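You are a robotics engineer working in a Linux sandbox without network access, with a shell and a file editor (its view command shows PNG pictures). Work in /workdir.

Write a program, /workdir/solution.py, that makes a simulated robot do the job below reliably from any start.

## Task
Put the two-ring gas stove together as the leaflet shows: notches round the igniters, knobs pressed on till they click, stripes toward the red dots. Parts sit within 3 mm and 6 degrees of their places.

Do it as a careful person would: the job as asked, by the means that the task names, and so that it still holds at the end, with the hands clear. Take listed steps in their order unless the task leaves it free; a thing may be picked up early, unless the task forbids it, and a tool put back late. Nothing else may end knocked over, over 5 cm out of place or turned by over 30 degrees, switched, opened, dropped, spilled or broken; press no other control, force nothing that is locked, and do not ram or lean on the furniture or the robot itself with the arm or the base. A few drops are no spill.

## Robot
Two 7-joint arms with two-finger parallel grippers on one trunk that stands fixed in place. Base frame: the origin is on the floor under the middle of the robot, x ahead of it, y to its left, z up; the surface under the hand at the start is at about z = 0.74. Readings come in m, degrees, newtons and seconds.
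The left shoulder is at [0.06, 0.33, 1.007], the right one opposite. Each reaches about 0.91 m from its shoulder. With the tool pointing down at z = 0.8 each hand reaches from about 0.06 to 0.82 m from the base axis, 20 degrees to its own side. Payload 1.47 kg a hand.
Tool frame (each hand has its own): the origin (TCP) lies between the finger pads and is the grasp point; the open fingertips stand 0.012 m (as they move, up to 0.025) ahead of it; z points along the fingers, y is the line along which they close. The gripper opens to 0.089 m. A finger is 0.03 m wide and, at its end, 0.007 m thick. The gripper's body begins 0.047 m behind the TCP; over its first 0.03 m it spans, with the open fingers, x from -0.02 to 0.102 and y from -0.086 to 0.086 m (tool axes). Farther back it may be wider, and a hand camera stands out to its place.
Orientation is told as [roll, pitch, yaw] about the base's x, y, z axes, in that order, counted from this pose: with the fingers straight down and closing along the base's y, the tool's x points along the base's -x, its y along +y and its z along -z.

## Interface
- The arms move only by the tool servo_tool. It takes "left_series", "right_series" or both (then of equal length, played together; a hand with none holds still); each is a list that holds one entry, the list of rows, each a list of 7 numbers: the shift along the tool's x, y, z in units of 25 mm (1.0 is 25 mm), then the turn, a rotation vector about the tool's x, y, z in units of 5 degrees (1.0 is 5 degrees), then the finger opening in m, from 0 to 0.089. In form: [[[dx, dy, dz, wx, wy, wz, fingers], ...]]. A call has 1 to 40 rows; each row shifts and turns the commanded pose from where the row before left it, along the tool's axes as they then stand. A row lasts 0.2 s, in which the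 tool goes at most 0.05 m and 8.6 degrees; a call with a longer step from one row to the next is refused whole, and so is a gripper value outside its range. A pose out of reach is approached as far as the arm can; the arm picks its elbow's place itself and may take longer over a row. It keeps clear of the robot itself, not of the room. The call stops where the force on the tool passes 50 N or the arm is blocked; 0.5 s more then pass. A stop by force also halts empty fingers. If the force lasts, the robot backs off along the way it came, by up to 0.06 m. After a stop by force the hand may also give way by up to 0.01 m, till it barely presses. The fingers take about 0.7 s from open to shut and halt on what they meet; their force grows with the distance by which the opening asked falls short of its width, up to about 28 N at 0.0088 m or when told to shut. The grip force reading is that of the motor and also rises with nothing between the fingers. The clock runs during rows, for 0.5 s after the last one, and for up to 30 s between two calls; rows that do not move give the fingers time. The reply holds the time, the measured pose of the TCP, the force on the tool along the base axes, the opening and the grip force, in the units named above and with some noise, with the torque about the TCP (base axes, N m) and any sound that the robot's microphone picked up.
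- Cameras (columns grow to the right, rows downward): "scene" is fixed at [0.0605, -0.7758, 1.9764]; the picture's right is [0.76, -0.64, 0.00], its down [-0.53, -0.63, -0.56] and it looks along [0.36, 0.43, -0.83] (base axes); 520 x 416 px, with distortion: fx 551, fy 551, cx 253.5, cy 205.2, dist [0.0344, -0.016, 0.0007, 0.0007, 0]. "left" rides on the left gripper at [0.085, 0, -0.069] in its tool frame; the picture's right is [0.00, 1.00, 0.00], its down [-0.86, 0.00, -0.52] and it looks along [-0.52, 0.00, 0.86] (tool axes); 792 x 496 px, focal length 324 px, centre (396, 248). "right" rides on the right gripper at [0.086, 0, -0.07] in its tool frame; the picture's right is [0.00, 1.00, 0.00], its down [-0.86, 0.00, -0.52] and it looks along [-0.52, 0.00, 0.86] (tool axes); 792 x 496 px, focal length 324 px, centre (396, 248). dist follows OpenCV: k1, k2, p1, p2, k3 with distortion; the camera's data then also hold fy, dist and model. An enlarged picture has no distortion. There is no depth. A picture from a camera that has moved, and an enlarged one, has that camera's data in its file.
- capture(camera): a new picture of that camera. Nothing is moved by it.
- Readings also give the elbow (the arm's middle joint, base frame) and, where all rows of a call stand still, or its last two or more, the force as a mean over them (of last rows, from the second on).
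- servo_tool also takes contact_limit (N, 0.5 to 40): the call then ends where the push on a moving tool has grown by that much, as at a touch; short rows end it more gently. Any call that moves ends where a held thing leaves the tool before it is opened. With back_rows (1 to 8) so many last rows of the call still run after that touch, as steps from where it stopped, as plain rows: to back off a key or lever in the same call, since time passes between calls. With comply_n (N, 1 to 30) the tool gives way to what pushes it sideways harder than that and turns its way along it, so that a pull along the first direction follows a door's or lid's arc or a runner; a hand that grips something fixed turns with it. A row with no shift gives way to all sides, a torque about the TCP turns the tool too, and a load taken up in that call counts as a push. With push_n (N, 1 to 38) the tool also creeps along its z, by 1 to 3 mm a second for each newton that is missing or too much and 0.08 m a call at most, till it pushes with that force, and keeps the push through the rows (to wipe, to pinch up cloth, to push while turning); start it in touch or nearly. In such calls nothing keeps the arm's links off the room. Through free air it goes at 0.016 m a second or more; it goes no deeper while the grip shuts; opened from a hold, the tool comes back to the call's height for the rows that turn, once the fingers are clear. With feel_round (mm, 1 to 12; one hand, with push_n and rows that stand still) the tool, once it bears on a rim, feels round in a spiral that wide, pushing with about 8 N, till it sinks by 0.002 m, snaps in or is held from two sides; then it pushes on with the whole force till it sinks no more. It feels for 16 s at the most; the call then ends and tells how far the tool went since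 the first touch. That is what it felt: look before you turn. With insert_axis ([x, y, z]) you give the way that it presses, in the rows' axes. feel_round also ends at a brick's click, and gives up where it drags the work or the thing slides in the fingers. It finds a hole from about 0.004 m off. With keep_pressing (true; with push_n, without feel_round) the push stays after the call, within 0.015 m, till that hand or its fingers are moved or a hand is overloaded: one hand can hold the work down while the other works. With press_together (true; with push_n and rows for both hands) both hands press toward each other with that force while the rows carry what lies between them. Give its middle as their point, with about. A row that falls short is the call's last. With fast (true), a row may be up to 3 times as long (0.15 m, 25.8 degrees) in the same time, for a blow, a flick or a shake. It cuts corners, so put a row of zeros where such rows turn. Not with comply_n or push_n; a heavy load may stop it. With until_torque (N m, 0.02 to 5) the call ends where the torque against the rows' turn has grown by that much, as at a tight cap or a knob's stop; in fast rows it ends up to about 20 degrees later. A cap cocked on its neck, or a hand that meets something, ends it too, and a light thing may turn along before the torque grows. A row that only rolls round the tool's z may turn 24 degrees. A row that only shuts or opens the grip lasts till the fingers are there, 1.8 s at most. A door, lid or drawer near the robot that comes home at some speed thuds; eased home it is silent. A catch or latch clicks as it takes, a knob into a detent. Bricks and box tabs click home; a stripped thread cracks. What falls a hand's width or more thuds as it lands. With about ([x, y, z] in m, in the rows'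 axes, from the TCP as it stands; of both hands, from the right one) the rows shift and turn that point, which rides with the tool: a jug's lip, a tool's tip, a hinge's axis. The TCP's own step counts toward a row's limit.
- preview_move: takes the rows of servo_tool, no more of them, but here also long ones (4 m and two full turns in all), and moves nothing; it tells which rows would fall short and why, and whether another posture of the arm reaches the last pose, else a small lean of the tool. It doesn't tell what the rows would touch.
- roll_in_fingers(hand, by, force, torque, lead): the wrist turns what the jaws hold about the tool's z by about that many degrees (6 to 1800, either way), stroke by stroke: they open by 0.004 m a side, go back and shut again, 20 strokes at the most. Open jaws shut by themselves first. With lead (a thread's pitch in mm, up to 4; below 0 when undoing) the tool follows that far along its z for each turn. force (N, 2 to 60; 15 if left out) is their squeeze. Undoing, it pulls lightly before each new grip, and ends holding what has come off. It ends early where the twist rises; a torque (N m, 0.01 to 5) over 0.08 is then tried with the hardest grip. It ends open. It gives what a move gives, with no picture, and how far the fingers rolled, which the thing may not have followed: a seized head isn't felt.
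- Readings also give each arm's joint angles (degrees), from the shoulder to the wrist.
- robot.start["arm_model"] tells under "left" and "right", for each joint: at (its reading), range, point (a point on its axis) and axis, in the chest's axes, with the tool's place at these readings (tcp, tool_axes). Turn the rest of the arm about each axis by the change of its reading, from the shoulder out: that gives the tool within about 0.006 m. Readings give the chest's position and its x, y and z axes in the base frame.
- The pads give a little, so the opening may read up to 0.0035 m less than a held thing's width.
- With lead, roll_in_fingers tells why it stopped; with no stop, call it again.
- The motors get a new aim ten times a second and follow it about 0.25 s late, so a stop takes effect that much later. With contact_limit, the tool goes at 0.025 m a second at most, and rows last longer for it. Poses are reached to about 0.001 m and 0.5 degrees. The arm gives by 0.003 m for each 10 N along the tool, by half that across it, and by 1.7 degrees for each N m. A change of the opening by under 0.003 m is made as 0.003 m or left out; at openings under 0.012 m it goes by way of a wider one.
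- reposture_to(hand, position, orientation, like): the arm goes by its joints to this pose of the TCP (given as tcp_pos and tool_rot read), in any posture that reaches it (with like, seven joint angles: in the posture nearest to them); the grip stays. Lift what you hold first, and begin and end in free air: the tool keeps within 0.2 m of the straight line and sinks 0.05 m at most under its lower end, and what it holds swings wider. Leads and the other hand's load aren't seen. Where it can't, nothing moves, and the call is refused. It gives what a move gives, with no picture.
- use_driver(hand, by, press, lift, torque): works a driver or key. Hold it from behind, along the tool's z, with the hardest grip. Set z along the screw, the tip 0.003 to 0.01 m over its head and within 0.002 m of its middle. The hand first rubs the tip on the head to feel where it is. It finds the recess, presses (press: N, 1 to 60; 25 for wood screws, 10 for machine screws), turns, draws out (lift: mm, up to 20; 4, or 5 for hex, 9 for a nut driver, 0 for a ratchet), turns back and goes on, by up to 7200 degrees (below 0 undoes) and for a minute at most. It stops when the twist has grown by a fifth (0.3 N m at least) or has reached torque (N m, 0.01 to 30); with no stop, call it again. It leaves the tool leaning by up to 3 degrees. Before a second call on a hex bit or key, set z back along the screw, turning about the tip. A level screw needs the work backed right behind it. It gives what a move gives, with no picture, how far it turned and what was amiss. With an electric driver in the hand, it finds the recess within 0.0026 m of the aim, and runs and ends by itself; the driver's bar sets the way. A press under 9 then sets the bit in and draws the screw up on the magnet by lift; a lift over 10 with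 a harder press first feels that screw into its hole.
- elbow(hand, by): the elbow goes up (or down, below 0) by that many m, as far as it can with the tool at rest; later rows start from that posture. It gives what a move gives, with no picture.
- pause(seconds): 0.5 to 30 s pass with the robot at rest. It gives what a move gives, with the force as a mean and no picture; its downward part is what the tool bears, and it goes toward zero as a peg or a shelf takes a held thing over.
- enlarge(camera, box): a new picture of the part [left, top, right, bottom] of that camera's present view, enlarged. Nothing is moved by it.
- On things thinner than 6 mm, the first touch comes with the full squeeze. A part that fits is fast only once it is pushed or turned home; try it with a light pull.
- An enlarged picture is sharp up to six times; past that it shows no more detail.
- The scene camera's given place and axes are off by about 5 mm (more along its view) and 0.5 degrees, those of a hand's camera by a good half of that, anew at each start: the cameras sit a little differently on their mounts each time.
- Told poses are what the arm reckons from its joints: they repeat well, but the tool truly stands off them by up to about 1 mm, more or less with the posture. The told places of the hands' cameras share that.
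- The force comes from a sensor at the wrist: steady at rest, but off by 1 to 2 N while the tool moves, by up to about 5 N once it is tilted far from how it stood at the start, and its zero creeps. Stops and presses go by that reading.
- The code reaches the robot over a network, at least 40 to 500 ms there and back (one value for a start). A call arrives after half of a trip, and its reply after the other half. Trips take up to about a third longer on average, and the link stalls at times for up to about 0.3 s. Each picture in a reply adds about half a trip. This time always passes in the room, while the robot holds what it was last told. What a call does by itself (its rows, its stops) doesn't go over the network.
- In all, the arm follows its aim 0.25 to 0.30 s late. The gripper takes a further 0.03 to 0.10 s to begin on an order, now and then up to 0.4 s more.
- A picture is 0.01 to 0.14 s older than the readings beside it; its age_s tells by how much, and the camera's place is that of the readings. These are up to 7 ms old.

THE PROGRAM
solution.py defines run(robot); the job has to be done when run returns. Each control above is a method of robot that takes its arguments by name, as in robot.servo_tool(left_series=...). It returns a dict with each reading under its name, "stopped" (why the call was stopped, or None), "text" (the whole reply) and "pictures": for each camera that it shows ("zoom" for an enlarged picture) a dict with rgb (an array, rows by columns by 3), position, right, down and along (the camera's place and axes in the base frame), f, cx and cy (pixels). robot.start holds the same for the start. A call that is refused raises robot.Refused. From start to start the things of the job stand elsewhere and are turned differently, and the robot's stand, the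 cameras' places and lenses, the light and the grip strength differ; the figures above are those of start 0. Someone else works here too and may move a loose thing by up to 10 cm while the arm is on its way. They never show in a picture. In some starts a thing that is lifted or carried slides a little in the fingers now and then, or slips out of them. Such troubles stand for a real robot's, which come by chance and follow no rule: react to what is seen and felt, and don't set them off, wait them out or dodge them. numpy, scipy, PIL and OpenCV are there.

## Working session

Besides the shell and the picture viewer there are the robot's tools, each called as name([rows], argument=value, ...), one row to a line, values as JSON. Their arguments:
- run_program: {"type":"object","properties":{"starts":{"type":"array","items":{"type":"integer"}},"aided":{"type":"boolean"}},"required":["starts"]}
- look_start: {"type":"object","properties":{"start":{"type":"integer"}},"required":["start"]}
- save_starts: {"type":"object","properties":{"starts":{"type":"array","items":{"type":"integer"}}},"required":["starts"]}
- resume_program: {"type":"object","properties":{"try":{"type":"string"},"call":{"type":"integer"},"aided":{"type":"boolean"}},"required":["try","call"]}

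Start 0 reads:
time: 0.0
left_tcp_pos: [0.4624, 0.0225, 1.0654]
left_tool_rot: [0.0, -0.1, 0.0]
left_ft_force: [0.0, 0.0, 0.0]
left_moment: [0.0, 0.0, 0.0]
left_grip_width: 0.0887
left_grasp_force: 0.1
left_joint angles: [26.5, 5.4, 11.5, 94.4, -1.1, 80.2, -141.7]
left_elbow: [0.1258, 0.285, 1.294]
right_tcp_pos: [0.4223, -0.3548, 1.0608]
right_tool_rot: [0.0, 0.0, 0.0]
right_ft_force: [0.0, 0.0, 0.0]
right_moment: [0.0, 0.0, 0.0]
right_grip_width: 0.0887
right_grasp_force: 0.1
right_joint angles: [-66.3, -36.9, 45.9, 122.3, 25.6, 85.7, 151.2]
right_elbow: [0.0361, -0.1809, 1.263]
chest position: [0.0, -0.0, 1.007]
chest axes: [[1.0, 0.0, 0.0], [0.0, 1.0, 0.0], [0.0, 0.0, 1.0]]
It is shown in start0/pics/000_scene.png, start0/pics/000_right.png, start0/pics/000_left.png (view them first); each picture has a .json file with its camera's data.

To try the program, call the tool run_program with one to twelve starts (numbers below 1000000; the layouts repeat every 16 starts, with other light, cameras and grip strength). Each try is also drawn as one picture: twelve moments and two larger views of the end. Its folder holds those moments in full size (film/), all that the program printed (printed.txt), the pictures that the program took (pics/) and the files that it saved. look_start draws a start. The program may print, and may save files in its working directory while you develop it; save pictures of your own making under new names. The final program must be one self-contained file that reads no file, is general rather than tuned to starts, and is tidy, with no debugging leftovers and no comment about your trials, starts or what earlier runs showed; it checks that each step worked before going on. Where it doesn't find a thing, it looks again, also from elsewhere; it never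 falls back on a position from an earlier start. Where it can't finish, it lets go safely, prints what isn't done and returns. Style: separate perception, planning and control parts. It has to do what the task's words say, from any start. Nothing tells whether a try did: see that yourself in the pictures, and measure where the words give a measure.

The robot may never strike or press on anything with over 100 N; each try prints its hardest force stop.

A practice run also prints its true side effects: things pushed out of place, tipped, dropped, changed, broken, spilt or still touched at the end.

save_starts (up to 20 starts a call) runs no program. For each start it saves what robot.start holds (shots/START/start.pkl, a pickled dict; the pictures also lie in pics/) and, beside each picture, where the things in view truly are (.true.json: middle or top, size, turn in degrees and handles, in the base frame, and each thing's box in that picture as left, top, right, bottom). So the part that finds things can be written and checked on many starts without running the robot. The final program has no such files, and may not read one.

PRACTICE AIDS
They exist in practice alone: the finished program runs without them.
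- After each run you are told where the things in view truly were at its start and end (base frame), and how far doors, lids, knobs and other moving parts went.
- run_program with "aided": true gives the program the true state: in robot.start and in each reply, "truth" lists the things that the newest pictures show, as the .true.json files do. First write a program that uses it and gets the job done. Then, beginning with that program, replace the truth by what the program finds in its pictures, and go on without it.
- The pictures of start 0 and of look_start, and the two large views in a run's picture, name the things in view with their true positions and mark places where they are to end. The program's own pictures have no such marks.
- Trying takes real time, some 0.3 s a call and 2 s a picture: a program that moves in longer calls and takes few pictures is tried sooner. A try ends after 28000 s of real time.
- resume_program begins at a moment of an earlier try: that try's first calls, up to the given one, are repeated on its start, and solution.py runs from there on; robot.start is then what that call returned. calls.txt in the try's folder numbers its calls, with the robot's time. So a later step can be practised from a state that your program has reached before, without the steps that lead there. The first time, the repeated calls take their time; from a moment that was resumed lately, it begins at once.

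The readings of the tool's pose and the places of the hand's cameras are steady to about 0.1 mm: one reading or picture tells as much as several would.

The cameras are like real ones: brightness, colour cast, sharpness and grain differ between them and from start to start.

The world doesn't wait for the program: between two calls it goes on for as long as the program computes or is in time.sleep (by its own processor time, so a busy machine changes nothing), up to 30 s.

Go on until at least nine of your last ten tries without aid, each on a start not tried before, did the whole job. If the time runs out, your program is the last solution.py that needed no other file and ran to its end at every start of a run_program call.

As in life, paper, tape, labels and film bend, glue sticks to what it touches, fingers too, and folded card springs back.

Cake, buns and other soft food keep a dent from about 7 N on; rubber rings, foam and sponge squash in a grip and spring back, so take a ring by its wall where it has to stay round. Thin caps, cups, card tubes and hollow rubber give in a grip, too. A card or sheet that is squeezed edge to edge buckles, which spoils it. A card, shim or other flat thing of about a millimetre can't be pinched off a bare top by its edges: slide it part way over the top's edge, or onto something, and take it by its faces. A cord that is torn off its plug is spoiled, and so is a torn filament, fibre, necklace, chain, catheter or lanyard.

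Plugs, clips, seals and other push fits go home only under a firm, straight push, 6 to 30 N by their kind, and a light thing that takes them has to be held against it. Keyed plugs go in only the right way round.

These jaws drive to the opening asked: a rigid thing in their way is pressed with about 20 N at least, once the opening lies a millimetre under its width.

```bash
cd /workdir; ls -laR . | head -50; cat start0/pics/*.json; nproc; free -g; python3 -c "import cv2, numpy, scipy; print(cv2.__version__, numpy.__version__, scipy.__version__)"; python3 --version
```

```text
.:
total 16
drwxr-xr-x  4 agent agent 4096 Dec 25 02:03 .
drwxr-xr-x 22 root  root  4096 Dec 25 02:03 ..
drwxr-xr-x  2 agent agent 4096 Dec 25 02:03 pics
drwxr-xr-x  3 agent agent 4096 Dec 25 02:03 start0

./pics:
total 8
drwxr-xr-x 2 agent agent 4096 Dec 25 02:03 .
drwxr-xr-x 4 agent agent 4096 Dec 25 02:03 ..

./start0:
total 12
drwxr-xr-x 3 agent agent 4096 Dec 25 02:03 .
drwxr-xr-x 4 agent agent 4096 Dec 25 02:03 ..
drwxr-xr-x 2 agent agent 4096 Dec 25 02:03 pics

./start0/pics:
total 1312
drwxr-xr-x 2 agent agent   4096 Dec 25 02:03 .
drwxr-xr-x 3 agent agent   4096 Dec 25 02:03 ..
-rw-r--r-- 1 agent agent    195 Jan  1  1970 000_left.json
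-rw-r--r-- 1 agent agent 485651 Jan  1  1970 000_left.png
-rw-r--r-- 1 agent agent    193 Jan  1  1970 000_right.json
-rw-r--r-- 1 agent agent 478843 Jan  1  1970 000_right.png
-rw-r--r-- 1 agent agent    276 Jan  1  1970 000_scene.json
-rw-r--r-- 1 agent agent 353208 Jan  1  1970 000_scene.png
{"position": [0.3773, 0.0237, 1.1345], "right": [-0.0011, 1.0, 0.0006], "down": [0.8555, 0.0006, 0.5178], "along": [0.5178, 0.0012, -0.8555], "f": 323.5, "cx": 396.0, "cy": 248.0, "age_s": 0.038}{"position": [0.3354, -0.3549, 1.1305], "right": [-0.0, 1.0, 0.0011], "down": [0.8557, -0.0005, 0.5175], "along": [0.5175, 0.001, -0.8557], "f": 323.5, "cx": 396.0, "cy": 248.0, "age_s": 0.033}{"position": [0.0605, -0.7758, 1.9764], "right": [0.7642, -0.6449, 0.0], "down": [-0.5337, -0.6324, -0.5614], "along": [0.3621, 0.4291, -0.8275], "f": 551.0, "cx": 253.5, "cy": 205.2, "fy": 551.0, "dist": [0.0344, -0.016, 0.0007, 0.0007, 0], "model": "radial", "age_s": 0.038}2
               total        used        free      shared  buff/cache   available
Mem:               3           0           3           0           0           3
Swap:              0           0           0
4.12.0 2.3.5 1.16.1
Python 3.13.15
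```

View /workdir/start0/pics/000_scene.png

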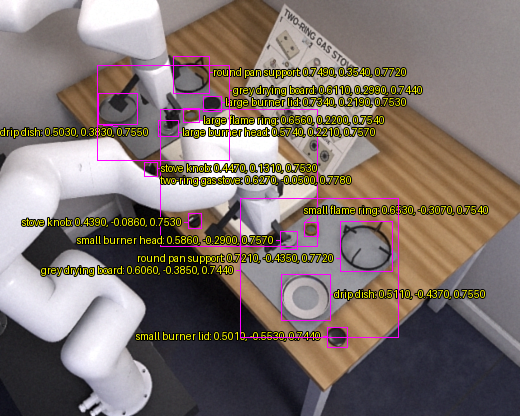

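View /workdir/start0/pics/000_right.png

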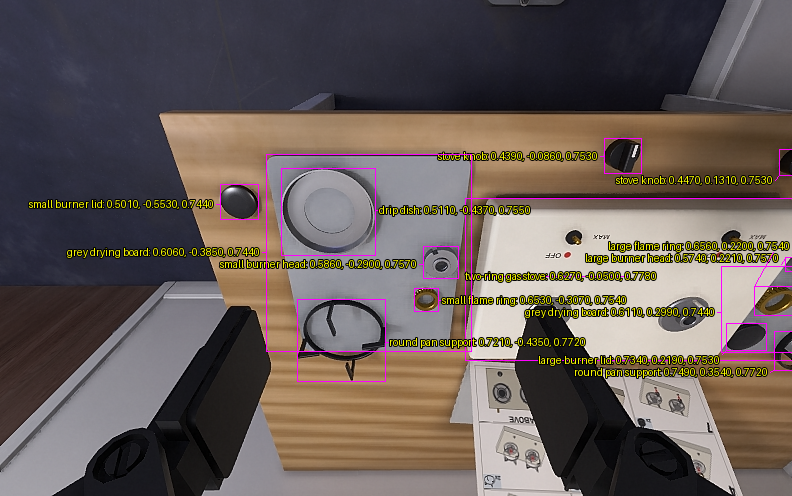

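View /workdir/start0/pics/000_left.png

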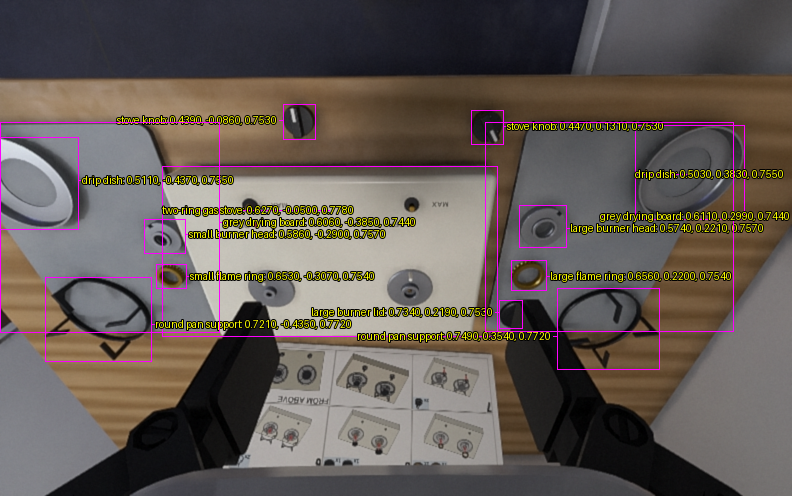

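save_starts(starts=[0,1,2,3,4,5,6,7,8,9,10,11,12,13,14,15])

```text
shots/0: start.pkl, pics/000_scene.true.json, pics/000_right.true.json, pics/000_left.true.json
shots/1: start.pkl, pics/000_scene.true.json, pics/000_right.true.json, pics/000_left.true.json
shots/2: start.pkl, pics/000_scene.true.json, pics/000_right.true.json, pics/000_left.true.json
shots/3: start.pkl, pics/000_scene.true.json, pics/000_right.true.json, pics/000_left.true.json
shots/4: start.pkl, pics/000_scene.true.json, pics/000_right.true.json, pics/000_left.true.json
shots/5: start.pkl, pics/000_scene.true.json, pics/000_right.true.json, pics/000_left.true.json
shots/6: start.pkl, pics/000_scene.true.json, pics/000_right.true.json, pics/000_left.true.json
shots/7: start.pkl, pics/000_scene.true.json, pics/000_right.true.json, pics/000_left.true.json
shots/8: start.pkl, pics/000_scene.true.json, pics/000_right.true.json, pics/000_left.true.json
shots/9: start.pkl, pics/000_scene.true.json, pics/000_right.true.json, pics/000_left.true.json
shots/10: start.pkl, pics/000_scene.true.json, pics/000_right.true.json, pics/000_left.true.json
shots/11: start.pkl, pics/000_scene.true.json, pics/000_right.true.json, pics/000_left.true.json
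shots/12: start.pkl, pics/000_scene.true.json, pics/000_right.true.json, pics/000_left.true.json
shots/13: start.pkl, pics/000_scene.true.json, pics/000_right.true.json, pics/000_left.true.json
shots/14: start.pkl, pics/000_scene.true.json, pics/000_right.true.json, pics/000_left.true.json
shots/15: start.pkl, pics/000_scene.true.json, pics/000_right.true.json, pics/000_left.true.json
```

```bash
cd /workdir; ls -R shots/0; cat shots/0/pics/000_scene.true.json; echo; python3 -c "
import pickle
d=pickle.load(open('shots/0/start.pkl','rb'))
for k,v in d.items():
    if k=='pictures':
        for c,p in v.items(): print(c,{a:(b if a!='rgb' else b.shape) for a,b in p.items()})
    else: print(k,v)
"
```

```text
shots/0:
pics
start.pkl

shots/0/pics:
000_left.json
000_left.png
000_left.true.json
000_right.json
000_right.png
000_right.true.json
000_scene.json
000_scene.png
000_scene.true.json
{"time_s": 0.0, "things": [{"name": "two-ring gas stove", "centre": [0.627, -0.05, 0.778], "size": [0.38, 0.273, 0.076], "yaw": -90.0, "tilt": 0, "foot_top_z": [0.74, 0.815], "box": [160, 109, 317, 246]}, {"name": "drip dish", "centre": [0.503, 0.383, 0.755], "size": [0.116, 0.116, 0.013], "yaw": -101.0, "tilt": 0, "foot_top_z": [0.749, 0.762], "box": [98, 93, 137, 124]}, {"name": "large burner head", "centre": [0.574, 0.221, 0.757], "size": [0.057, 0.058, 0.017], "yaw": -126.0, "tilt": 0, "foot_top_z": [0.749, 0.766], "box": [158, 120, 178, 136]}, {"name": "large flame ring", "centre": [0.656, 0.22, 0.754], "size": [0.047, 0.047, 0.011], "yaw": -91.0, "tilt": 0, "foot_top_z": [0.749, 0.76], "box": [183, 108, 199, 122]}, {"name": "large burner lid", "centre": [0.734, 0.219, 0.753], "size": [0.055, 0.055, 0.009], "yaw": -91.0, "tilt": 0, "foot_top_z": [0.749, 0.758], "box": [203, 96, 221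, 111]}, {"name": "round pan support", "centre": [0.749, 0.354, 0.772], "size": [0.128, 0.128, 0.046], "yaw": -36.0, "tilt": 0, "foot_top_z": [0.749, 0.795], "box": [173, 56, 209, 93]}, {"name": "drip dish", "centre": [0.511, -0.437, 0.755], "size": [0.116, 0.116, 0.013], "yaw": -90.0, "tilt": 0, "foot_top_z": [0.749, 0.762], "box": [281, 274, 330, 320]}, {"name": "small burner head", "centre": [0.586, -0.29, 0.757], "size": [0.047, 0.047, 0.017], "yaw": -64.0, "tilt": 0, "foot_top_z": [0.749, 0.766], "box": [280, 231, 297, 249]}, {"name": "small flame ring", "centre": [0.653, -0.307, 0.754], "size": [0.036, 0.036, 0.011], "yaw": -90.0, "tilt": 0, "foot_top_z": [0.749, 0.76], "box": [304, 222, 318, 236]}, {"name": "small burner lid", "centre": [0.501, -0.553, 0.744], "size": [0.044, 0.044, 0.009], "yaw": 20.0, "tilt": 0, "foot_top_z": [0.74, 0.749], "box": [327, 327, 347, 347]}, {"name": "round pan support", "centre": [0.721, -0.435, 0.772], "size": [0.128, 0.128, 0.046], "yaw": 146.0, "tilt": 0, "foot_top_z": [0.749, 0.795], "box": [340, 221, 392, 271]}, {"name": "stove knob", "centre": [0.447, 0.131, 0.753], "size": [0.034, 0.034, 0.026], "yaw": -57.0, "tilt": 0, "foot_top_z": [0.74, 0.766], "box": [144, 162, 157, 176]}, {"name": "stove knob", "centre": [0.439, -0.086, 0.753], "size": [0.034, 0.034, 0.026], "yaw": 93.0, "tilt": 0, "foot_top_z": [0.74, 0.766], "box": [188, 213, 201, 228]}, {"name": "grey drying board", "centre": [0.606, -0.385, 0.744], "size": [0.245, 0.33, 0.009], "yaw": -90.0, "tilt": 0, "foot_top_z": [0.74, 0.749], "box": [240, 198, 398, 337]}, {"name": "grey drying board", "centre": [0.611, 0.299, 0.744], "size": [0.245, 0.33, 0.009], "yaw": -91.0, "tilt": 0, "foot_top_z": [0.74, 0.749], "box": [97, 65, 229, 160]}]}
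stopped None
text time: 0.0
left_tcp_pos: [0.4624, 0.0225, 1.0654]
left_tool_rot: [0.0, -0.1, 0.0]
left_ft_force: [0.0, 0.0, 0.0]
left_moment: [0.0, 0.0, 0.0]
left_grip_width: 0.0887
left_grasp_force: 0.1
left_joint angles: [26.5, 5.4, 11.5, 94.4, -1.1, 80.2, -141.7]
left_elbow: [0.1258, 0.285, 1.294]
right_tcp_pos: [0.4223, -0.3548, 1.0608]
right_tool_rot: [0.0, 0.0, 0.0]
right_ft_force: [0.0, 0.0, 0.0]
right_moment: [0.0, 0.0, 0.0]
right_grip_width: 0.0887
right_grasp_force: 0.1
right_joint angles: [-66.3, -36.9, 45.9, 122.3, 25.6, 85.7, 151.2]
right_elbow: [0.0361, -0.1809, 1.263]
chest position: [0.0, -0.0, 1.007]
chest axes: [[1.0, 0.0, 0.0], [0.0, 1.0, 0.0], [0.0, 0.0, 1.0]]
time 0.0
left_tcp_pos [0.4624, 0.0225, 1.0654]
left_tool_rot [0.0, -0.1, 0.0]
left_ft_force [0.0, 0.0, 0.0]
left_moment [0.0, 0.0, 0.0]
left_grip_width 0.0887
left_grasp_force 0.1
left_joint angles [26.5, 5.4, 11.5, 94.4, -1.1, 80.2, -141.7]
left_elbow [0.1258, 0.285, 1.294]
right_tcp_pos [0.4223, -0.3548, 1.0608]
right_tool_rot [0.0, 0.0, 0.0]
right_ft_force [0.0, 0.0, 0.0]
right_moment [0.0, 0.0, 0.0]
right_grip_width 0.0887
right_grasp_force 0.1
right_joint angles [-66.3, -36.9, 45.9, 122.3, 25.6, 85.7, 151.2]
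right_elbow [0.0361, -0.1809, 1.263]
chest position [0.0, -0.0, 1.007]
chest axes [[1.0, 0.0, 0.0], [0.0, 1.0, 0.0], [0.0, 0.0, 1.0]]
scene {'position': array([ 0.0605, -0.7758,  1.9764]), 'right': array([ 0.7642, -0.6449,  0.    ]), 'down': array([-0.5337, -0.6324, -0.5614]), 'along': array([ 0.3621,  0.4291, -0.8275]), 'f': 551.0, 'cx': 253.5, 'cy': 205.2, 'fy': 551.0, 'dist': array([ 0.0344, -0.016 ,  0.0007,  0.0007,  0.    ]), 'model': 'radial', 'age_s': 0.038, 'rgb': (416, 520, 3)}
right {'position': array([ 0.3354, -0.3549,  1.1305]), 'right': array([-0.    ,  1.    ,  0.0011]), 'down': array([ 8.557e-01, -5.000e-04,  5.175e-01]), 'along': array([ 0.5175,  0.001 , -0.8557]), 'f': 323.5, 'cx': 396.0, 'cy': 248.0, 'age_s': 0.033, 'rgb': (496, 792, 3)}
left {'position': array([0.3773, 0.0237, 1.1345]), 'right': array([-1.1e-03,  1.0e+00,  6.0e-04]), 'down': array([8.555e-01, 6.000e-04, 5.178e-01]), 'along': array([ 0.5178,  0.0012, -0.8555]), 'f': 323.5, 'cx': 396.0, 'cy': 248.0, 'age_s': 0.038, 'rgb': (496, 792, 3)}
arm_model {'left': {'at': [26.53, 5.43, 11.53, 94.44, -1.12, 80.17, -141.75], 'range': [[-175.0, 175.0], [-116.0, 118.0], [-175.0, 175.0], [-3.0, 181.0], [-175.0, 175.0], [-95.0, 178.0], [-175.0, 175.0]], 'point': [[0.06, 0.33, 0.0], [0.06, 0.33, 0.0], [0.0848, 0.3176, 0.2917], [0.1259, 0.2853, 0.2868], [0.4024, 0.0696, 0.3051], [0.4024, 0.0696, 0.3051], [0.4623, 0.0226, 0.2082]], 'axis': [[0.0, 0.0, -1.0], [0.4467, 0.8947, 0.0], [-0.0847, 0.0423, -0.9955], [0.6158, 0.7877, -0.0189], [-0.7745, 0.6095, 0.1696], [0.6185, 0.7858, 0.0004], [-0.0011, 0.0004, 1.0]], 'slides': [False, False, False, False, False, False, False], 'tcp': [0.4624, 0.0225, 0.0584], 'tool_axes': [[-1.0, -0.0008, -0.0011], [-0.0008, 1.0, -0.0004], [0.0011, -0.0004, -1.0]]}, 'right': {'at':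 [-66.28, -36.87, 45.9, 122.29, 25.61, 85.71, 151.23], 'range': [[-175.0, 175.0], [-116.0, 118.0], [-175.0, 175.0], [-3.0, 181.0], [-175.0, 175.0], [-95.0, 178.0], [-175.0, 175.0]], 'point': [[0.06, -0.33, 0.0], [0.06, -0.33, 0.0], [-0.0107, -0.169, 0.2344], [0.0355, -0.1806, 0.2563], [0.3556, -0.3182, 0.3005], [0.3556, -0.3182, 0.3005], [0.4222, -0.3548, 0.2036]], 'axis': [[0.0, 0.0, 1.0], [0.9155, 0.4023, 0.0], [-0.2414, 0.5493, 0.8], [0.406, 0.8059, -0.4309], [0.8741, -0.4801, -0.0744], [0.4814, 0.8765, 0.0002], [0.0005, 0.0, -1.0]], 'slides': [False, False, False, False, False, False, False], 'tcp': [0.4223, -0.3548, 0.0538], 'tool_axes': [[-1.0, 0.0002, -0.0005], [0.0002, 1.0, 0.0], [0.0005, 0.0, -1.0]]}}
```

```bash
cd /workdir; python3 -c "
import json,glob
for s in range(16):
    seen={}
    for c in ['scene','left','right']:
        d=json.load(open(f'shots/{s}/pics/000_{c}.true.json'))
        for t in d['things']:
            seen[(t['name'],tuple(t['centre']))]=t
    print('==',s)
    for t in seen.values(): print('  ',t['name'],t['centre'],t['size'],t['yaw'],t['tilt'],t['foot_top_z'], {k:v for k,v in t.items() if k not in ('name','centre','size','yaw','tilt','foot_top_z','box')} or '')
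"
```

```text
== 0
   two-ring gas stove [0.627, -0.05, 0.778] [0.38, 0.273, 0.076] -90.0 0 [0.74, 0.815] 
   drip dish [0.503, 0.383, 0.755] [0.116, 0.116, 0.013] -101.0 0 [0.749, 0.762] 
   large burner head [0.574, 0.221, 0.757] [0.057, 0.058, 0.017] -126.0 0 [0.749, 0.766] 
   large flame ring [0.656, 0.22, 0.754] [0.047, 0.047, 0.011] -91.0 0 [0.749, 0.76] 
   large burner lid [0.734, 0.219, 0.753] [0.055, 0.055, 0.009] -91.0 0 [0.749, 0.758] 
   round pan support [0.749, 0.354, 0.772] [0.128, 0.128, 0.046] -36.0 0 [0.749, 0.795] 
   drip dish [0.511, -0.437, 0.755] [0.116, 0.116, 0.013] -90.0 0 [0.749, 0.762] 
   small burner head [0.586, -0.29, 0.757] [0.047, 0.047, 0.017] -64.0 0 [0.749, 0.766] 
   small flame ring [0.653, -0.307, 0.754] [0.036, 0.036, 0.011] -90.0 0 [0.749, 0.76] 
   small burner lid [0.501, -0.553, 0.744] [0.044, 0.044, 0.009] 20.0 0 [0.74, 0.749] 
   round pan support [0.721, -0.435, 0.772] [0.128, 0.128, 0.046] 146.0 0 [0.749, 0.795] 
   stove knob [0.447, 0.131, 0.753] [0.034, 0.034, 0.026] -57.0 0 [0.74, 0.766] 
   stove knob [0.439, -0.086, 0.753] [0.034, 0.034, 0.026] 93.0 0 [0.74, 0.766] 
   grey drying board [0.606, -0.385, 0.744] [0.245, 0.33, 0.009] -90.0 0 [0.74, 0.749] 
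   grey drying board [0.611, 0.299, 0.744] [0.245, 0.33, 0.009] -91.0 0 [0.74, 0.749] 
== 1
   two-ring gas stove [0.626, 0.0, 0.778] [0.38, 0.273, 0.076] -90.0 0 [0.74, 0.815] 
   drip dish [0.517, 0.425, 0.755] [0.116, 0.116, 0.013] -107.0 0 [0.749, 0.762] 
   large burner head [0.556, 0.299, 0.757] [0.057, 0.058, 0.017] -96.0 0 [0.749, 0.766] 
   large flame ring [0.636, 0.237, 0.754] [0.047, 0.047, 0.011] 76.0 0 [0.749, 0.76] 
   large burner lid [0.88, 0.314, 0.744] [0.055, 0.055, 0.009] -42.0 0 [0.74, 0.749] 
   round pan support [0.709, 0.457, 0.772] [0.128, 0.128, 0.046] -24.0 8 [0.738, 0.806] 
   drip dish [0.504, -0.474, 0.755] [0.116, 0.116, 0.013] 90.0 9 [0.739, 0.77] 
   small burner head [0.567, -0.258, 0.757] [0.047, 0.047, 0.017] 109.0 0 [0.749, 0.766] 
   small flame ring [0.663, -0.273, 0.754] [0.036, 0.036, 0.011] -92.0 0 [0.749, 0.76] 
   small burner lid [0.741, -0.276, 0.753] [0.044, 0.044, 0.009] -92.0 0 [0.749, 0.758] 
   round pan support [0.697, -0.437, 0.772] [0.128, 0.128, 0.046] 12.0 0 [0.749, 0.795] 
   stove knob [0.418, 0.315, 0.753] [0.034, 0.034, 0.026] 148.0 0 [0.74, 0.766] 
   stove knob [0.453, -0.298, 0.762] [0.034, 0.034, 0.026] -54.0 0 [0.749, 0.775] 
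   grey drying board [0.613, -0.35, 0.744] [0.245, 0.33, 0.009] -92.0 0 [0.74, 0.749] 
== 2
   two-ring gas stove [0.676, 0.0, 0.778] [0.38, 0.273, 0.076] -90.0 0 [0.74, 0.815] 
   drip dish [0.512, 0.412, 0.755] [0.116, 0.116, 0.013] -33.0 0 [0.749, 0.762] 
   large burner head [0.63, 0.268, 0.757] [0.057, 0.058, 0.017] -124.0 0 [0.749, 0.766] 
   large flame ring [0.712, 0.269, 0.754] [0.047, 0.047, 0.011] -89.0 0 [0.749, 0.76] 
   large burner lid [0.79, 0.27, 0.753] [0.055, 0.055, 0.009] -89.0 0 [0.749, 0.758] 
   round pan support [0.802, 0.449, 0.77] [0.128, 0.128, 0.046] -127.0 6 [0.739, 0.8] 
   drip dish [0.565, -0.459, 0.755] [0.116, 0.116, 0.013] 66.0 0 [0.749, 0.762] 
   small burner head [0.612, -0.272, 0.757] [0.047, 0.047, 0.017] -52.0 0 [0.749, 0.766] 
   small flame ring [0.694, -0.268, 0.754] [0.036, 0.036, 0.011] -87.0 0 [0.749, 0.76] 
   small burner lid [0.772, -0.264, 0.753] [0.044, 0.044, 0.009] -87.0 0 [0.749, 0.758] 
   round pan support [0.768, -0.37, 0.772] [0.128, 0.128, 0.046] -2.0 0 [0.749, 0.795] 
   stove knob [0.493, 0.077, 0.753] [0.034, 0.034, 0.026] 4.0 0 [0.74, 0.766] 
   stove knob [0.501, -0.116, 0.753] [0.034, 0.034, 0.026] 11.0 0 [0.74, 0.766] 
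   grey drying board [0.651, -0.348, 0.744] [0.245, 0.33, 0.009] -87.0 0 [0.74, 0.749] 
== 3
   two-ring gas stove [0.627, -0.05, 0.778] [0.38, 0.273, 0.076] -90.0 0 [0.74, 0.815] 
   drip dish [0.519, 0.37, 0.755] [0.116, 0.116, 0.013] -175.0 0 [0.749, 0.762] 
   large burner head [0.58, 0.22, 0.757] [0.057, 0.058, 0.017] 63.0 0 [0.749, 0.766] 
   large flame ring [0.663, 0.211, 0.754] [0.047, 0.047, 0.011] -87.0 0 [0.749, 0.76] 
   large burner lid [0.741, 0.215, 0.753] [0.055, 0.055, 0.009] -87.0 0 [0.749, 0.758] 
   round pan support [0.664, 0.361, 0.772] [0.128, 0.128, 0.046] 176.0 0 [0.749, 0.795] 
   drip dish [0.535, -0.525, 0.755] [0.116, 0.116, 0.013] -97.0 9 [0.739, 0.771] 
   small burner head [0.55, -0.325, 0.757] [0.047, 0.047, 0.017] -115.0 0 [0.749, 0.766] 
   small flame ring [0.655, -0.395, 0.754] [0.036, 0.036, 0.011] 25.0 0 [0.749, 0.76] 
   small burner lid [0.671, -0.32, 0.753] [0.044, 0.044, 0.009] -165.0 0 [0.749, 0.758] 
   round pan support [0.735, -0.512, 0.769] [0.128, 0.128, 0.046] -104.0 6 [0.737, 0.801] 
   stove knob [0.443, 0.113, 0.753] [0.034, 0.034, 0.026] -33.0 0 [0.74, 0.766] 
   stove knob [0.441, -0.21, 0.753] [0.034, 0.034, 0.026] 115.0 0 [0.74, 0.766] 
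   grey drying board [0.613, 0.286, 0.744] [0.245, 0.33, 0.009] -87.0 0 [0.74, 0.749] 
   grey drying board [0.597, -0.399, 0.744] [0.245, 0.33, 0.009] -91.0 0 [0.74, 0.749] 
== 4
   two-ring gas stove [0.495, -0.03, 0.778] [0.38, 0.273, 0.076] -180.0 0 [0.74, 0.815] 
   drip dish [0.395, 0.469, 0.755] [0.116, 0.116, 0.013] 50.0 0 [0.749, 0.762] 
   large burner head [0.488, 0.308, 0.757] [0.057, 0.058, 0.017] -88.0 0 [0.749, 0.766] 
   large flame ring [0.563, 0.27, 0.754] [0.047, 0.047, 0.011] -95.0 0 [0.749, 0.76] 
   large burner lid [0.55, 0.166, 0.744] [0.055, 0.055, 0.009] 56.0 0 [0.74, 0.749] 
   round pan support [0.615, 0.498, 0.769] [0.128, 0.128, 0.046] 143.0 6 [0.738, 0.801] 
   drip dish [0.407, -0.428, 0.755] [0.116, 0.116, 0.013] 83.0 0 [0.749, 0.762] 
   small burner head [0.494, -0.277, 0.757] [0.047, 0.047, 0.017] 66.0 0 [0.749, 0.766] 
   small flame ring [0.558, -0.251, 0.754] [0.036, 0.036, 0.011] -86.0 0 [0.749, 0.76] 
   small burner lid [0.62, -0.308, 0.753] [0.044, 0.044, 0.009] -21.0 0 [0.749, 0.758] 
   round pan support [0.615, -0.465, 0.77] [0.128, 0.128, 0.046] -84.0 7 [0.74, 0.801] 
   stove knob [0.358, -0.256, 0.762] [0.034, 0.034, 0.026] 63.0 0 [0.749, 0.775] 
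   grey drying board [0.517, -0.332, 0.744] [0.245, 0.33, 0.009] -86.0 0 [0.74, 0.749] 
   stove leaflet [0.858, 0.036, 0.873] [0.42, 0.193, 0.265] -93.0 0 [0.74, 1.005] 
   grey drying board [0.522, 0.352, 0.744] [0.245, 0.33, 0.009] -95.0 0 [0.74, 0.749] 
== 5
   two-ring gas stove [0.626, 0.1, 0.778] [0.38, 0.273, 0.076] -90.0 0 [0.74, 0.815] 
   drip dish [0.441, 0.503, 0.755] [0.116, 0.116, 0.013] 117.0 0 [0.749, 0.762] 
   large burner head [0.557, 0.355, 0.757] [0.057, 0.058, 0.017] -123.0 0 [0.749, 0.766] 
   large flame ring [0.638, 0.358, 0.754] [0.047, 0.047, 0.011] -88.0 0 [0.749, 0.76] 
   large burner lid [0.809, 0.432, 0.744] [0.055, 0.055, 0.009] -90.0 0 [0.74, 0.749] 
   round pan support [0.655, 0.578, 0.77] [0.128, 0.128, 0.046] -39.0 6 [0.737, 0.803] 
   drip dish [0.521, -0.35, 0.755] [0.116, 0.116, 0.013] 179.0 0 [0.749, 0.762] 
   small burner head [0.549, -0.193, 0.757] [0.047, 0.047, 0.017] -107.0 0 [0.749, 0.766] 
   small flame ring [0.635, -0.176, 0.754] [0.036, 0.036, 0.011] 96.0 0 [0.749, 0.76] 
   small burner lid [0.422, -0.216, 0.751] [0.044, 0.044, 0.009] 91.0 19 [0.74, 0.763] 
   round pan support [0.708, -0.342, 0.771] [0.128, 0.128, 0.046] -34.0 7 [0.737, 0.804] 
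   stove knob [0.707, 0.33, 0.762] [0.034, 0.034, 0.026] -111.0 0 [0.749, 0.775] 
   stove knob [0.431, -0.144, 0.762] [0.034, 0.034, 0.026] 180.0 0 [0.749, 0.775] 
   grey drying board [0.594, -0.231, 0.744] [0.245, 0.33, 0.009] -90.0 0 [0.74, 0.749] 
   grey drying board [0.588, 0.434, 0.744] [0.245, 0.33, 0.009] -88.0 0 [0.74, 0.749] 
== 6
   two-ring gas stove [0.677, 0.1, 0.778] [0.38, 0.273, 0.076] -90.0 0 [0.74, 0.815] 
   drip dish [0.573, 0.484, 0.755] [0.116, 0.116, 0.013] -90.0 0 [0.749, 0.762] 
   large burner head [0.632, 0.354, 0.757] [0.057, 0.058, 0.017] -125.0 0 [0.749, 0.766] 
   large flame ring [0.714, 0.353, 0.754] [0.047, 0.047, 0.011] -90.0 0 [0.749, 0.76] 
   large burner lid [0.456, 0.207, 0.744] [0.055, 0.055, 0.009] -142.0 0 [0.74, 0.749] 
   round pan support [0.729, 0.518, 0.772] [0.128, 0.128, 0.046] 3.0 0 [0.749, 0.795] 
   drip dish [0.589, -0.351, 0.755] [0.116, 0.116, 0.013] -42.0 0 [0.749, 0.762] 
   small burner head [0.637, -0.2, 0.757] [0.047, 0.047, 0.017] -169.0 0 [0.749, 0.766] 
   small flame ring [0.716, -0.159, 0.754] [0.036, 0.036, 0.011] -90.0 0 [0.749, 0.76] 
   small burner lid [0.794, -0.159, 0.753] [0.044, 0.044, 0.009] -90.0 0 [0.749, 0.758] 
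   round pan support [0.819, -0.329, 0.77] [0.128, 0.128, 0.046] 77.0 6 [0.738, 0.801] 
   stove knob [0.487, 0.381, 0.758] [0.034, 0.034, 0.026] 37.0 19 [0.738, 0.778] 
   stove knob [0.476, -0.035, 0.753] [0.034, 0.034, 0.026] 43.0 0 [0.74, 0.766] 
   grey drying board [0.669, -0.237, 0.744] [0.245, 0.33, 0.009] -90.0 0 [0.74, 0.749] 
== 7
   two-ring gas stove [0.673, -0.047, 0.778] [0.38, 0.273, 0.076] -89.0 0 [0.74, 0.815] 
   drip dish [0.573, 0.362, 0.755] [0.116, 0.116, 0.013] -97.0 0 [0.749, 0.762] 
   large burner head [0.607, 0.224, 0.757] [0.057, 0.058, 0.017] -128.0 0 [0.749, 0.766] 
   large flame ring [0.689, 0.22, 0.754] [0.047, 0.047, 0.011] -93.0 0 [0.749, 0.76] 
   large burner lid [0.767, 0.216, 0.753] [0.055, 0.055, 0.009] -93.0 0 [0.749, 0.758] 
   round pan support [0.738, 0.365, 0.772] [0.128, 0.128, 0.046] 74.0 0 [0.749, 0.795] 
   drip dish [0.526, -0.515, 0.754] [0.116, 0.116, 0.013] -93.0 8 [0.739, 0.768] 
   small burner head [0.646, -0.343, 0.757] [0.047, 0.047, 0.017] -159.0 0 [0.749, 0.766] 
   small flame ring [0.707, -0.306, 0.754] [0.036, 0.036, 0.011] -91.0 0 [0.749, 0.76] 
   small burner lid [0.484, -0.185, 0.744] [0.044, 0.044, 0.009] 177.0 0 [0.74, 0.749] 
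   round pan support [0.833, -0.423, 0.771] [0.128, 0.128, 0.046] -27.0 7 [0.737, 0.805] 
   stove knob [0.468, 0.322, 0.758] [0.034, 0.034, 0.026] 34.0 20 [0.738, 0.778] 
   stove knob [0.479, 0.042, 0.753] [0.034, 0.034, 0.026] -32.0 0 [0.74, 0.766] 
   grey drying board [0.646, 0.3, 0.744] [0.245, 0.33, 0.009] -93.0 0 [0.74, 0.749] 
== 8
   two-ring gas stove [0.668, 0.1, 0.778] [0.38, 0.273, 0.076] -91.0 0 [0.74, 0.815] 
   drip dish [0.557, 0.58, 0.753] [0.116, 0.116, 0.013] -33.0 7 [0.737, 0.769] 
   large burner head [0.606, 0.427, 0.757] [0.057, 0.058, 0.017] 120.0 0 [0.749, 0.766] 
   large flame ring [0.708, 0.402, 0.754] [0.047, 0.047, 0.011] -76.0 0 [0.749, 0.76] 
   large burner lid [0.781, 0.357, 0.753] [0.055, 0.055, 0.009] -90.0 0 [0.749, 0.758] 
   round pan support [0.825, 0.535, 0.769] [0.128, 0.128, 0.046] 156.0 5 [0.738, 0.8] 
   drip dish [0.573, -0.345, 0.755] [0.116, 0.116, 0.013] -144.0 0 [0.749, 0.762] 
   small burner head [0.631, -0.158, 0.757] [0.047, 0.047, 0.017] -56.0 0 [0.749, 0.766] 
   small flame ring [0.707, -0.212, 0.754] [0.036, 0.036, 0.011] 82.0 0 [0.749, 0.76] 
   small burner lid [0.555, -0.173, 0.753] [0.044, 0.044, 0.009] 135.0 0 [0.749, 0.758] 
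   round pan support [0.823, -0.218, 0.772] [0.128, 0.128, 0.046] 16.0 0 [0.749, 0.795] 
   stove knob [0.512, 0.39, 0.762] [0.034, 0.034, 0.026] -88.0 0 [0.749, 0.775] 
   stove knob [0.487, -0.188, 0.758] [0.034, 0.034, 0.026] -98.0 20 [0.739, 0.777] 
   grey drying board [0.665, -0.237, 0.744] [0.245, 0.33, 0.009] -91.0 0 [0.74, 0.749] 
== 9
   two-ring gas stove [0.526, 0.0, 0.778] [0.38, 0.273, 0.076] -90.0 0 [0.74, 0.815] 
   drip dish [0.394, 0.487, 0.754] [0.116, 0.116, 0.013] 165.0 8 [0.738, 0.77] 
   large burner head [0.476, 0.271, 0.757] [0.057, 0.058, 0.017] -126.0 0 [0.749, 0.766] 
   large flame ring [0.558, 0.27, 0.754] [0.047, 0.047, 0.011] -91.0 0 [0.749, 0.76] 
   large burner lid [0.339, 0.165, 0.744] [0.055, 0.055, 0.009] -15.0 0 [0.74, 0.749] 
   round pan support [0.625, 0.452, 0.771] [0.128, 0.128, 0.046] 93.0 8 [0.737, 0.806] 
   drip dish [0.407, -0.428, 0.755] [0.116, 0.116, 0.013] 140.0 0 [0.749, 0.762] 
   small burner head [0.46, -0.263, 0.757] [0.047, 0.047, 0.017] -59.0 0 [0.749, 0.766] 
   small flame ring [0.548, -0.245, 0.754] [0.036, 0.036, 0.011] 102.0 0 [0.749, 0.76] 
   small burner lid [0.315, -0.174, 0.744] [0.044, 0.044, 0.009] 157.0 0 [0.74, 0.749] 
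   round pan support [0.664, -0.406, 0.771] [0.128, 0.128, 0.046] 177.0 7 [0.74, 0.801] 
   stove knob [0.346, 0.008, 0.753] [0.034, 0.034, 0.026] 90.0 0 [0.74, 0.766] 
   stove knob [0.339, -0.284, 0.762] [0.034, 0.034, 0.026] 85.0 0 [0.749, 0.775] 
   grey drying board [0.49, -0.343, 0.744] [0.245, 0.33, 0.009] -94.0 0 [0.74, 0.749] 
   grey drying board [0.512, 0.349, 0.744] [0.245, 0.33, 0.009] -91.0 0 [0.74, 0.749] 
   stove leaflet [0.794, -0.039, 0.873] [0.42, 0.193, 0.265] -90.0 0 [0.74, 1.005] 
== 10
   two-ring gas stove [0.527, 0.05, 0.778] [0.38, 0.273, 0.076] -90.0 0 [0.74, 0.815] 
   drip dish [0.372, 0.474, 0.755] [0.116, 0.116, 0.013] -178.0 0 [0.749, 0.762] 
   large burner head [0.471, 0.307, 0.757] [0.057, 0.058, 0.017] -125.0 0 [0.749, 0.766] 
   large flame ring [0.557, 0.32, 0.754] [0.047, 0.047, 0.011] 13.0 0 [0.749, 0.76] 
   large burner lid [0.707, 0.433, 0.744] [0.055, 0.055, 0.009] 74.0 0 [0.74, 0.749] 
   round pan support [0.568, 0.525, 0.77] [0.128, 0.128, 0.046] -29.0 7 [0.737, 0.803] 
   drip dish [0.442, -0.386, 0.755] [0.116, 0.116, 0.013] -80.0 0 [0.749, 0.762] 
   small burner head [0.492, -0.219, 0.757] [0.047, 0.047, 0.017] -55.0 0 [0.749, 0.766] 
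   small flame ring [0.566, -0.255, 0.754] [0.036, 0.036, 0.011] -104.0 0 [0.749, 0.76] 
   small burner lid [0.652, -0.22, 0.753] [0.044, 0.044, 0.009] -90.0 0 [0.749, 0.758] 
   round pan support [0.621, -0.387, 0.772] [0.128, 0.128, 0.046] 12.0 0 [0.749, 0.795] 
   stove knob [0.337, 0.088, 0.753] [0.034, 0.034, 0.026] 138.0 0 [0.74, 0.766] 
   stove knob [0.393, -0.261, 0.762] [0.034, 0.034, 0.026] -90.0 0 [0.749, 0.775] 
   grey drying board [0.527, -0.297, 0.744] [0.245, 0.33, 0.009] -90.0 0 [0.74, 0.749] 
   grey drying board [0.506, 0.385, 0.744] [0.245, 0.33, 0.009] -90.0 0 [0.74, 0.749] 
   stove leaflet [0.842, 0.092, 0.873] [0.42, 0.193, 0.265] -81.0 0 [0.74, 1.005] 
== 11
   two-ring gas stove [0.577, -0.05, 0.778] [0.38, 0.273, 0.076] -90.0 0 [0.74, 0.815] 
   drip dish [0.439, 0.377, 0.755] [0.116, 0.116, 0.013] -1.0 0 [0.749, 0.762] 
   large burner head [0.511, 0.218, 0.757] [0.057, 0.058, 0.017] 68.0 0 [0.749, 0.766] 
   large flame ring [0.603, 0.207, 0.754] [0.047, 0.047, 0.011] -90.0 0 [0.749, 0.76] 
   large burner lid [0.681, 0.207, 0.753] [0.055, 0.055, 0.009] -90.0 0 [0.749, 0.758] 
   round pan support [0.683, 0.351, 0.772] [0.128, 0.128, 0.046] -157.0 0 [0.749, 0.795] 
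   drip dish [0.472, -0.536, 0.752] [0.116, 0.116, 0.013] -174.0 6 [0.739, 0.766] 
   small burner head [0.521, -0.307, 0.757] [0.047, 0.047, 0.017] -55.0 0 [0.749, 0.766] 
   small flame ring [0.603, -0.307, 0.754] [0.036, 0.036, 0.011] -90.0 0 [0.749, 0.76] 
   small burner lid [0.705, -0.314, 0.753] [0.044, 0.044, 0.009] 86.0 0 [0.749, 0.758] 
   round pan support [0.66, -0.484, 0.772] [0.128, 0.128, 0.046] -56.0 0 [0.749, 0.795] 
   stove knob [0.392, -0.068, 0.753] [0.034, 0.034, 0.026] 145.0 0 [0.74, 0.766] 
   stove knob [0.415, -0.396, 0.762] [0.034, 0.034, 0.026] -114.0 0 [0.749, 0.775] 
   grey drying board [0.556, -0.385, 0.744] [0.245, 0.33, 0.009] -90.0 0 [0.74, 0.749] 
   grey drying board [0.556, 0.285, 0.744] [0.245, 0.33, 0.009] -90.0 0 [0.74, 0.749] 
== 12
   two-ring gas stove [0.626, 0.05, 0.778] [0.38, 0.273, 0.076] -90.0 0 [0.74, 0.815] 
   drip dish [0.481, 0.49, 0.755] [0.116, 0.116, 0.013] 11.0 0 [0.749, 0.762] 
   large burner head [0.555, 0.316, 0.757] [0.057, 0.058, 0.017] -125.0 0 [0.749, 0.766] 
   large flame ring [0.637, 0.316, 0.754] [0.047, 0.047, 0.011] -90.0 0 [0.749, 0.76] 
   large burner lid [0.725, 0.317, 0.753] [0.055, 0.055, 0.009] -156.0 0 [0.749, 0.758] 
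   round pan support [0.672, 0.517, 0.772] [0.128, 0.128, 0.046] 64.0 0 [0.749, 0.795] 
   drip dish [0.484, -0.397, 0.755] [0.116, 0.116, 0.013] 76.0 0 [0.749, 0.762] 
   small burner head [0.559, -0.225, 0.757] [0.047, 0.047, 0.017] -18.0 0 [0.749, 0.766] 
   small flame ring [0.648, -0.189, 0.754] [0.036, 0.036, 0.011] -34.0 0 [0.749, 0.76] 
   small burner lid [0.836, -0.301, 0.744] [0.044, 0.044, 0.009] -50.0 0 [0.74, 0.749] 
   round pan support [0.664, -0.368, 0.772] [0.128, 0.128, 0.046] -77.0 0 [0.749, 0.795] 
   stove knob [0.416, 0.309, 0.759] [0.034, 0.034, 0.026] 126.0 25 [0.737, 0.781] 
   stove knob [0.449, -0.219, 0.762] [0.034, 0.034, 0.026] -24.0 0 [0.749, 0.775] 
   grey drying board [0.614, -0.286, 0.744] [0.245, 0.33, 0.009] -89.0 0 [0.74, 0.749] 
   grey drying board [0.59, 0.394, 0.744] [0.245, 0.33, 0.009] -90.0 0 [0.74, 0.749] 
== 13
   two-ring gas stove [0.626, 0.0, 0.778] [0.38, 0.273, 0.076] -90.0 0 [0.74, 0.815] 
   drip dish [0.513, 0.448, 0.755] [0.116, 0.116, 0.013] 20.0 0 [0.749, 0.762] 
   large burner head [0.552, 0.275, 0.757] [0.057, 0.058, 0.017] -127.0 0 [0.749, 0.766] 
   large flame ring [0.632, 0.301, 0.754] [0.047, 0.047, 0.011] 96.0 0 [0.749, 0.76] 
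   large burner lid [0.853, 0.364, 0.744] [0.055, 0.055, 0.009] 109.0 0 [0.74, 0.749] 
   round pan support [0.712, 0.485, 0.769] [0.128, 0.128, 0.046] 158.0 6 [0.739, 0.799] 
   drip dish [0.517, -0.456, 0.755] [0.116, 0.116, 0.013] 32.0 0 [0.749, 0.762] 
   small burner head [0.6, -0.27, 0.757] [0.047, 0.047, 0.017] 106.0 0 [0.749, 0.766] 
   small flame ring [0.664, -0.274, 0.754] [0.036, 0.036, 0.011] -92.0 0 [0.749, 0.76] 
   small burner lid [0.742, -0.277, 0.753] [0.044, 0.044, 0.009] -92.0 0 [0.749, 0.758] 
   round pan support [0.78, -0.445, 0.769] [0.128, 0.128, 0.046] -74.0 6 [0.737, 0.801] 
   stove knob [0.444, 0.148, 0.753] [0.034, 0.034, 0.026] -159.0 0 [0.74, 0.766] 
   stove knob [0.638, -0.426, 0.762] [0.034, 0.034, 0.026] -71.0 0 [0.749, 0.775] 
   grey drying board [0.613, -0.349, 0.744] [0.245, 0.33, 0.009] -92.0 0 [0.74, 0.749] 
   grey drying board [0.59, 0.352, 0.744] [0.245, 0.33, 0.009] -92.0 0 [0.74, 0.749] 
== 14
   two-ring gas stove [0.576, 0.05, 0.778] [0.38, 0.273, 0.076] -90.0 0 [0.74, 0.815] 
   drip dish [0.488, 0.481, 0.755] [0.116, 0.116, 0.013] 9.0 0 [0.749, 0.762] 
   large burner head [0.529, 0.313, 0.757] [0.057, 0.058, 0.017] -124.0 0 [0.749, 0.766] 
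   large flame ring [0.611, 0.315, 0.754] [0.047, 0.047, 0.011] -89.0 0 [0.749, 0.76] 
   large burner lid [0.689, 0.316, 0.753] [0.055, 0.055, 0.009] -89.0 0 [0.749, 0.758] 
   round pan support [0.672, 0.507, 0.771] [0.128, 0.128, 0.046] -66.0 7 [0.737, 0.805] 
   drip dish [0.42, -0.413, 0.754] [0.116, 0.116, 0.013] -90.0 8 [0.738, 0.77] 
   small burner head [0.521, -0.207, 0.757] [0.047, 0.047, 0.017] -55.0 0 [0.749, 0.766] 
   small flame ring [0.6, -0.179, 0.754] [0.036, 0.036, 0.011] 66.0 0 [0.749, 0.76] 
   small burner lid [0.681, -0.207, 0.753] [0.044, 0.044, 0.009] -90.0 0 [0.749, 0.758] 
   round pan support [0.7, -0.361, 0.771] [0.128, 0.128, 0.046] 136.0 7 [0.738, 0.803] 
   stove knob [0.401, 0.365, 0.762] [0.034, 0.034, 0.026] 174.0 0 [0.749, 0.775] 
   stove knob [0.55, -0.465, 0.753] [0.034, 0.034, 0.026] 48.0 0 [0.74, 0.766] 
   grey drying board [0.556, -0.285, 0.744] [0.245, 0.33, 0.009] -90.0 0 [0.74, 0.749] 
== 15
   two-ring gas stove [0.676, 0.1, 0.778] [0.38, 0.273, 0.076] -90.0 0 [0.74, 0.815] 
   drip dish [0.557, 0.493, 0.755] [0.116, 0.116, 0.013] -93.0 0 [0.749, 0.762] 
   large burner head [0.61, 0.36, 0.757] [0.057, 0.058, 0.017] -128.0 0 [0.749, 0.766] 
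   large flame ring [0.692, 0.356, 0.754] [0.047, 0.047, 0.011] -93.0 0 [0.749, 0.76] 
   large burner lid [0.686, 0.575, 0.75] [0.055, 0.055, 0.009] 61.0 11 [0.738, 0.762] 
   round pan support [0.821, 0.499, 0.77] [0.128, 0.128, 0.046] -161.0 6 [0.739, 0.801] 
   drip dish [0.501, -0.332, 0.755] [0.116, 0.116, 0.013] 43.0 0 [0.749, 0.762] 
   small burner head [0.619, -0.169, 0.757] [0.047, 0.047, 0.017] -56.0 0 [0.749, 0.766] 
   small flame ring [0.708, -0.194, 0.754] [0.036, 0.036, 0.011] 48.0 0 [0.749, 0.76] 
   small burner lid [0.801, -0.185, 0.753] [0.044, 0.044, 0.009] 173.0 0 [0.749, 0.758] 
   round pan support [0.753, -0.386, 0.77] [0.128, 0.128, 0.046] 5.0 7 [0.74, 0.801] 
   stove knob [0.468, 0.476, 0.753] [0.034, 0.034, 0.026] -66.0 0 [0.74, 0.766] 
   stove knob [0.495, -0.152, 0.762] [0.034, 0.034, 0.026] -111.0 0 [0.749, 0.775] 
```

```bash
cd /workdir; mkdir -p tmp; python3 -c "
import pickle,numpy as np,cv2
ims=[]
for s in range(16):
    d=pickle.load(open(f'shots/{s}/start.pkl','rb'))
    print(s,d['left_tcp_pos'],d['left_tool_rot'],d['right_tcp_pos'],d['right_tool_rot'],d['pictures']['scene']['position'],d['pictures']['scene']['rgb'].shape,d['pictures']['left']['f'],d['pictures']['left']['rgb'].shape, d['chest position'])
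    ims.append(cv2.resize(d['pictures']['scene']['rgb'],(520,416)))
g=np.vstack([np.hstack(ims[i*4:i*4+4]) for i in range(4)])
cv2.imwrite('tmp/scenes.png',g[...,::-1])
"
```

```text
0 [0.4624, 0.0225, 1.0654] [0.0, -0.1, 0.0] [0.4223, -0.3548, 1.0608] [0.0, 0.0, 0.0] [ 0.0605 -0.7758  1.9764] (416, 520, 3) 323.5 (496, 792, 3) [0.0, -0.0, 1.007]
1 [0.3868, 0.0554, 1.0559] [0.0, 0.0, 0.0] [0.3893, -0.2501, 1.114] [0.0, -0.1, 0.0] [-0.1753 -0.7984  2.3073] (416, 520, 3) 323.5 (496, 792, 3) [0.0, 0.0001, 1.0069]
2 [0.3835, 0.0782, 1.1069] [0.0, 0.0, 0.1] [0.3823, -0.261, 1.0655] [0.0, 0.0, 0.0] [ 0.3059 -0.8438  1.4379] (416, 520, 3) 323.5 (496, 792, 3) [-0.0001, -0.0001, 1.007]
3 [0.4605, 0.0506, 0.9845] [0.0, -0.1, 0.1] [0.4419, -0.4153, 1.084] [0.0, 0.1, 0.3] [ 0.3042 -0.0902  1.9352] (416, 520, 3) 323.5 (496, 792, 3) [-0.0002, 0.0002, 1.0072]
4 [0.5365, 0.0288, 1.0096] [-0.1, -0.1, 0.0] [0.4326, -0.3667, 1.0214] [0.0, -0.1, 0.0] [0.2622 0.148  1.9764] (416, 520, 3) 323.5 (496, 792, 3) [-0.0002, 0.0001, 1.007]
5 [0.4239, 0.1856, 1.0478] [0.0, 0.0, 0.1] [0.4155, -0.2036, 1.0797] [0.0, 0.0, 0.1] [0.3138 0.159  2.0005] (416, 520, 3) 323.5 (496, 792, 3) [0.0, 0.0002, 1.0071]
6 [0.3688, 0.1321, 1.0785] [-0.1, 0.0, 0.0] [0.4414, -0.1378, 1.0633] [-0.1, 0.1, 0.0] [ 0.2571 -1.0001  1.6729] (416, 520, 3) 323.5 (496, 792, 3) [-0.0001, 0.0001, 1.0071]
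7 [0.4866, 0.0897, 1.0451] [0.0, -0.1, -0.1] [0.4046, -0.2243, 1.0842] [0.0, 0.0, 0.1] [ 0.3618 -0.7969  1.6153] (416, 520, 3) 323.5 (496, 792, 3) [0.0001, -0.0001, 1.0071]
8 [0.4221, 0.1893, 1.0761] [0.0, 0.0, 0.0] [0.4811, -0.232, 1.0107] [0.0, 0.0, 0.0] [ 0.4984 -0.8187  1.3563] (416, 520, 3) 323.5 (496, 792, 3) [-0.0, -0.0001, 1.0069]
9 [0.4939, 0.0928, 1.005] [0.0, 0.0, 0.0] [0.3846, -0.2574, 1.0566] [-0.1, -0.1, 0.0] [-0.0091  0.257   2.2648] (416, 520, 3) 323.5 (496, 792, 3) [0.0, -0.0, 1.0072]
10 [0.4557, 0.0786, 1.015] [0.0, 0.0, 0.0] [0.496, -0.3401, 1.0321] [0.1, 0.1, 0.1] [-0.0566  0.2443  2.2088] (416, 520, 3) 323.5 (496, 792, 3) [-0.0001, 0.0002, 1.0068]
11 [0.463, 0.0075, 1.0433] [0.0, -0.1, 0.1] [0.4243, -0.4041, 1.0786] [0.0, 0.0, 0.0] [-0.5009 -1.7747  2.0475] (416, 520, 3) 323.5 (496, 792, 3) [-0.0001, -0.0002, 1.007]
12 [0.4545, 0.0879, 1.0356] [0.0, 0.0, 0.0] [0.4796, -0.3415, 1.0185] [0.0, 0.0, 0.0] [0.1004 0.3883 2.1769] (416, 520, 3) 323.5 (496, 792, 3) [0.0001, 0.0001, 1.0068]
13 [0.4469, 0.1209, 1.0409] [0.0, 0.1, 0.1] [0.4335, -0.3116, 1.0198] [0.0, 0.0, 0.0] [ 0.1416 -0.7208  2.0605] (416, 520, 3) 323.5 (496, 792, 3) [-0.0001, 0.0, 1.0072]
14 [0.3866, 0.0625, 1.0873] [0.1, 0.0, 0.0] [0.3889, -0.2511, 1.1052] [0.0, -0.1, 0.0] [0.2837 0.1986 1.9505] (416, 520, 3) 323.5 (496, 792, 3) [-0.0001, -0.0002, 1.0069]
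15 [0.4204, 0.1938, 1.0583] [0.0, 0.0, 0.1] [0.365, -0.1431, 1.0908] [0.0, -0.1, -0.1] [0.311  0.3243 1.9065] (416, 520, 3) 323.5 (496, 792, 3) [-0.0, 0.0, 1.0071]
```

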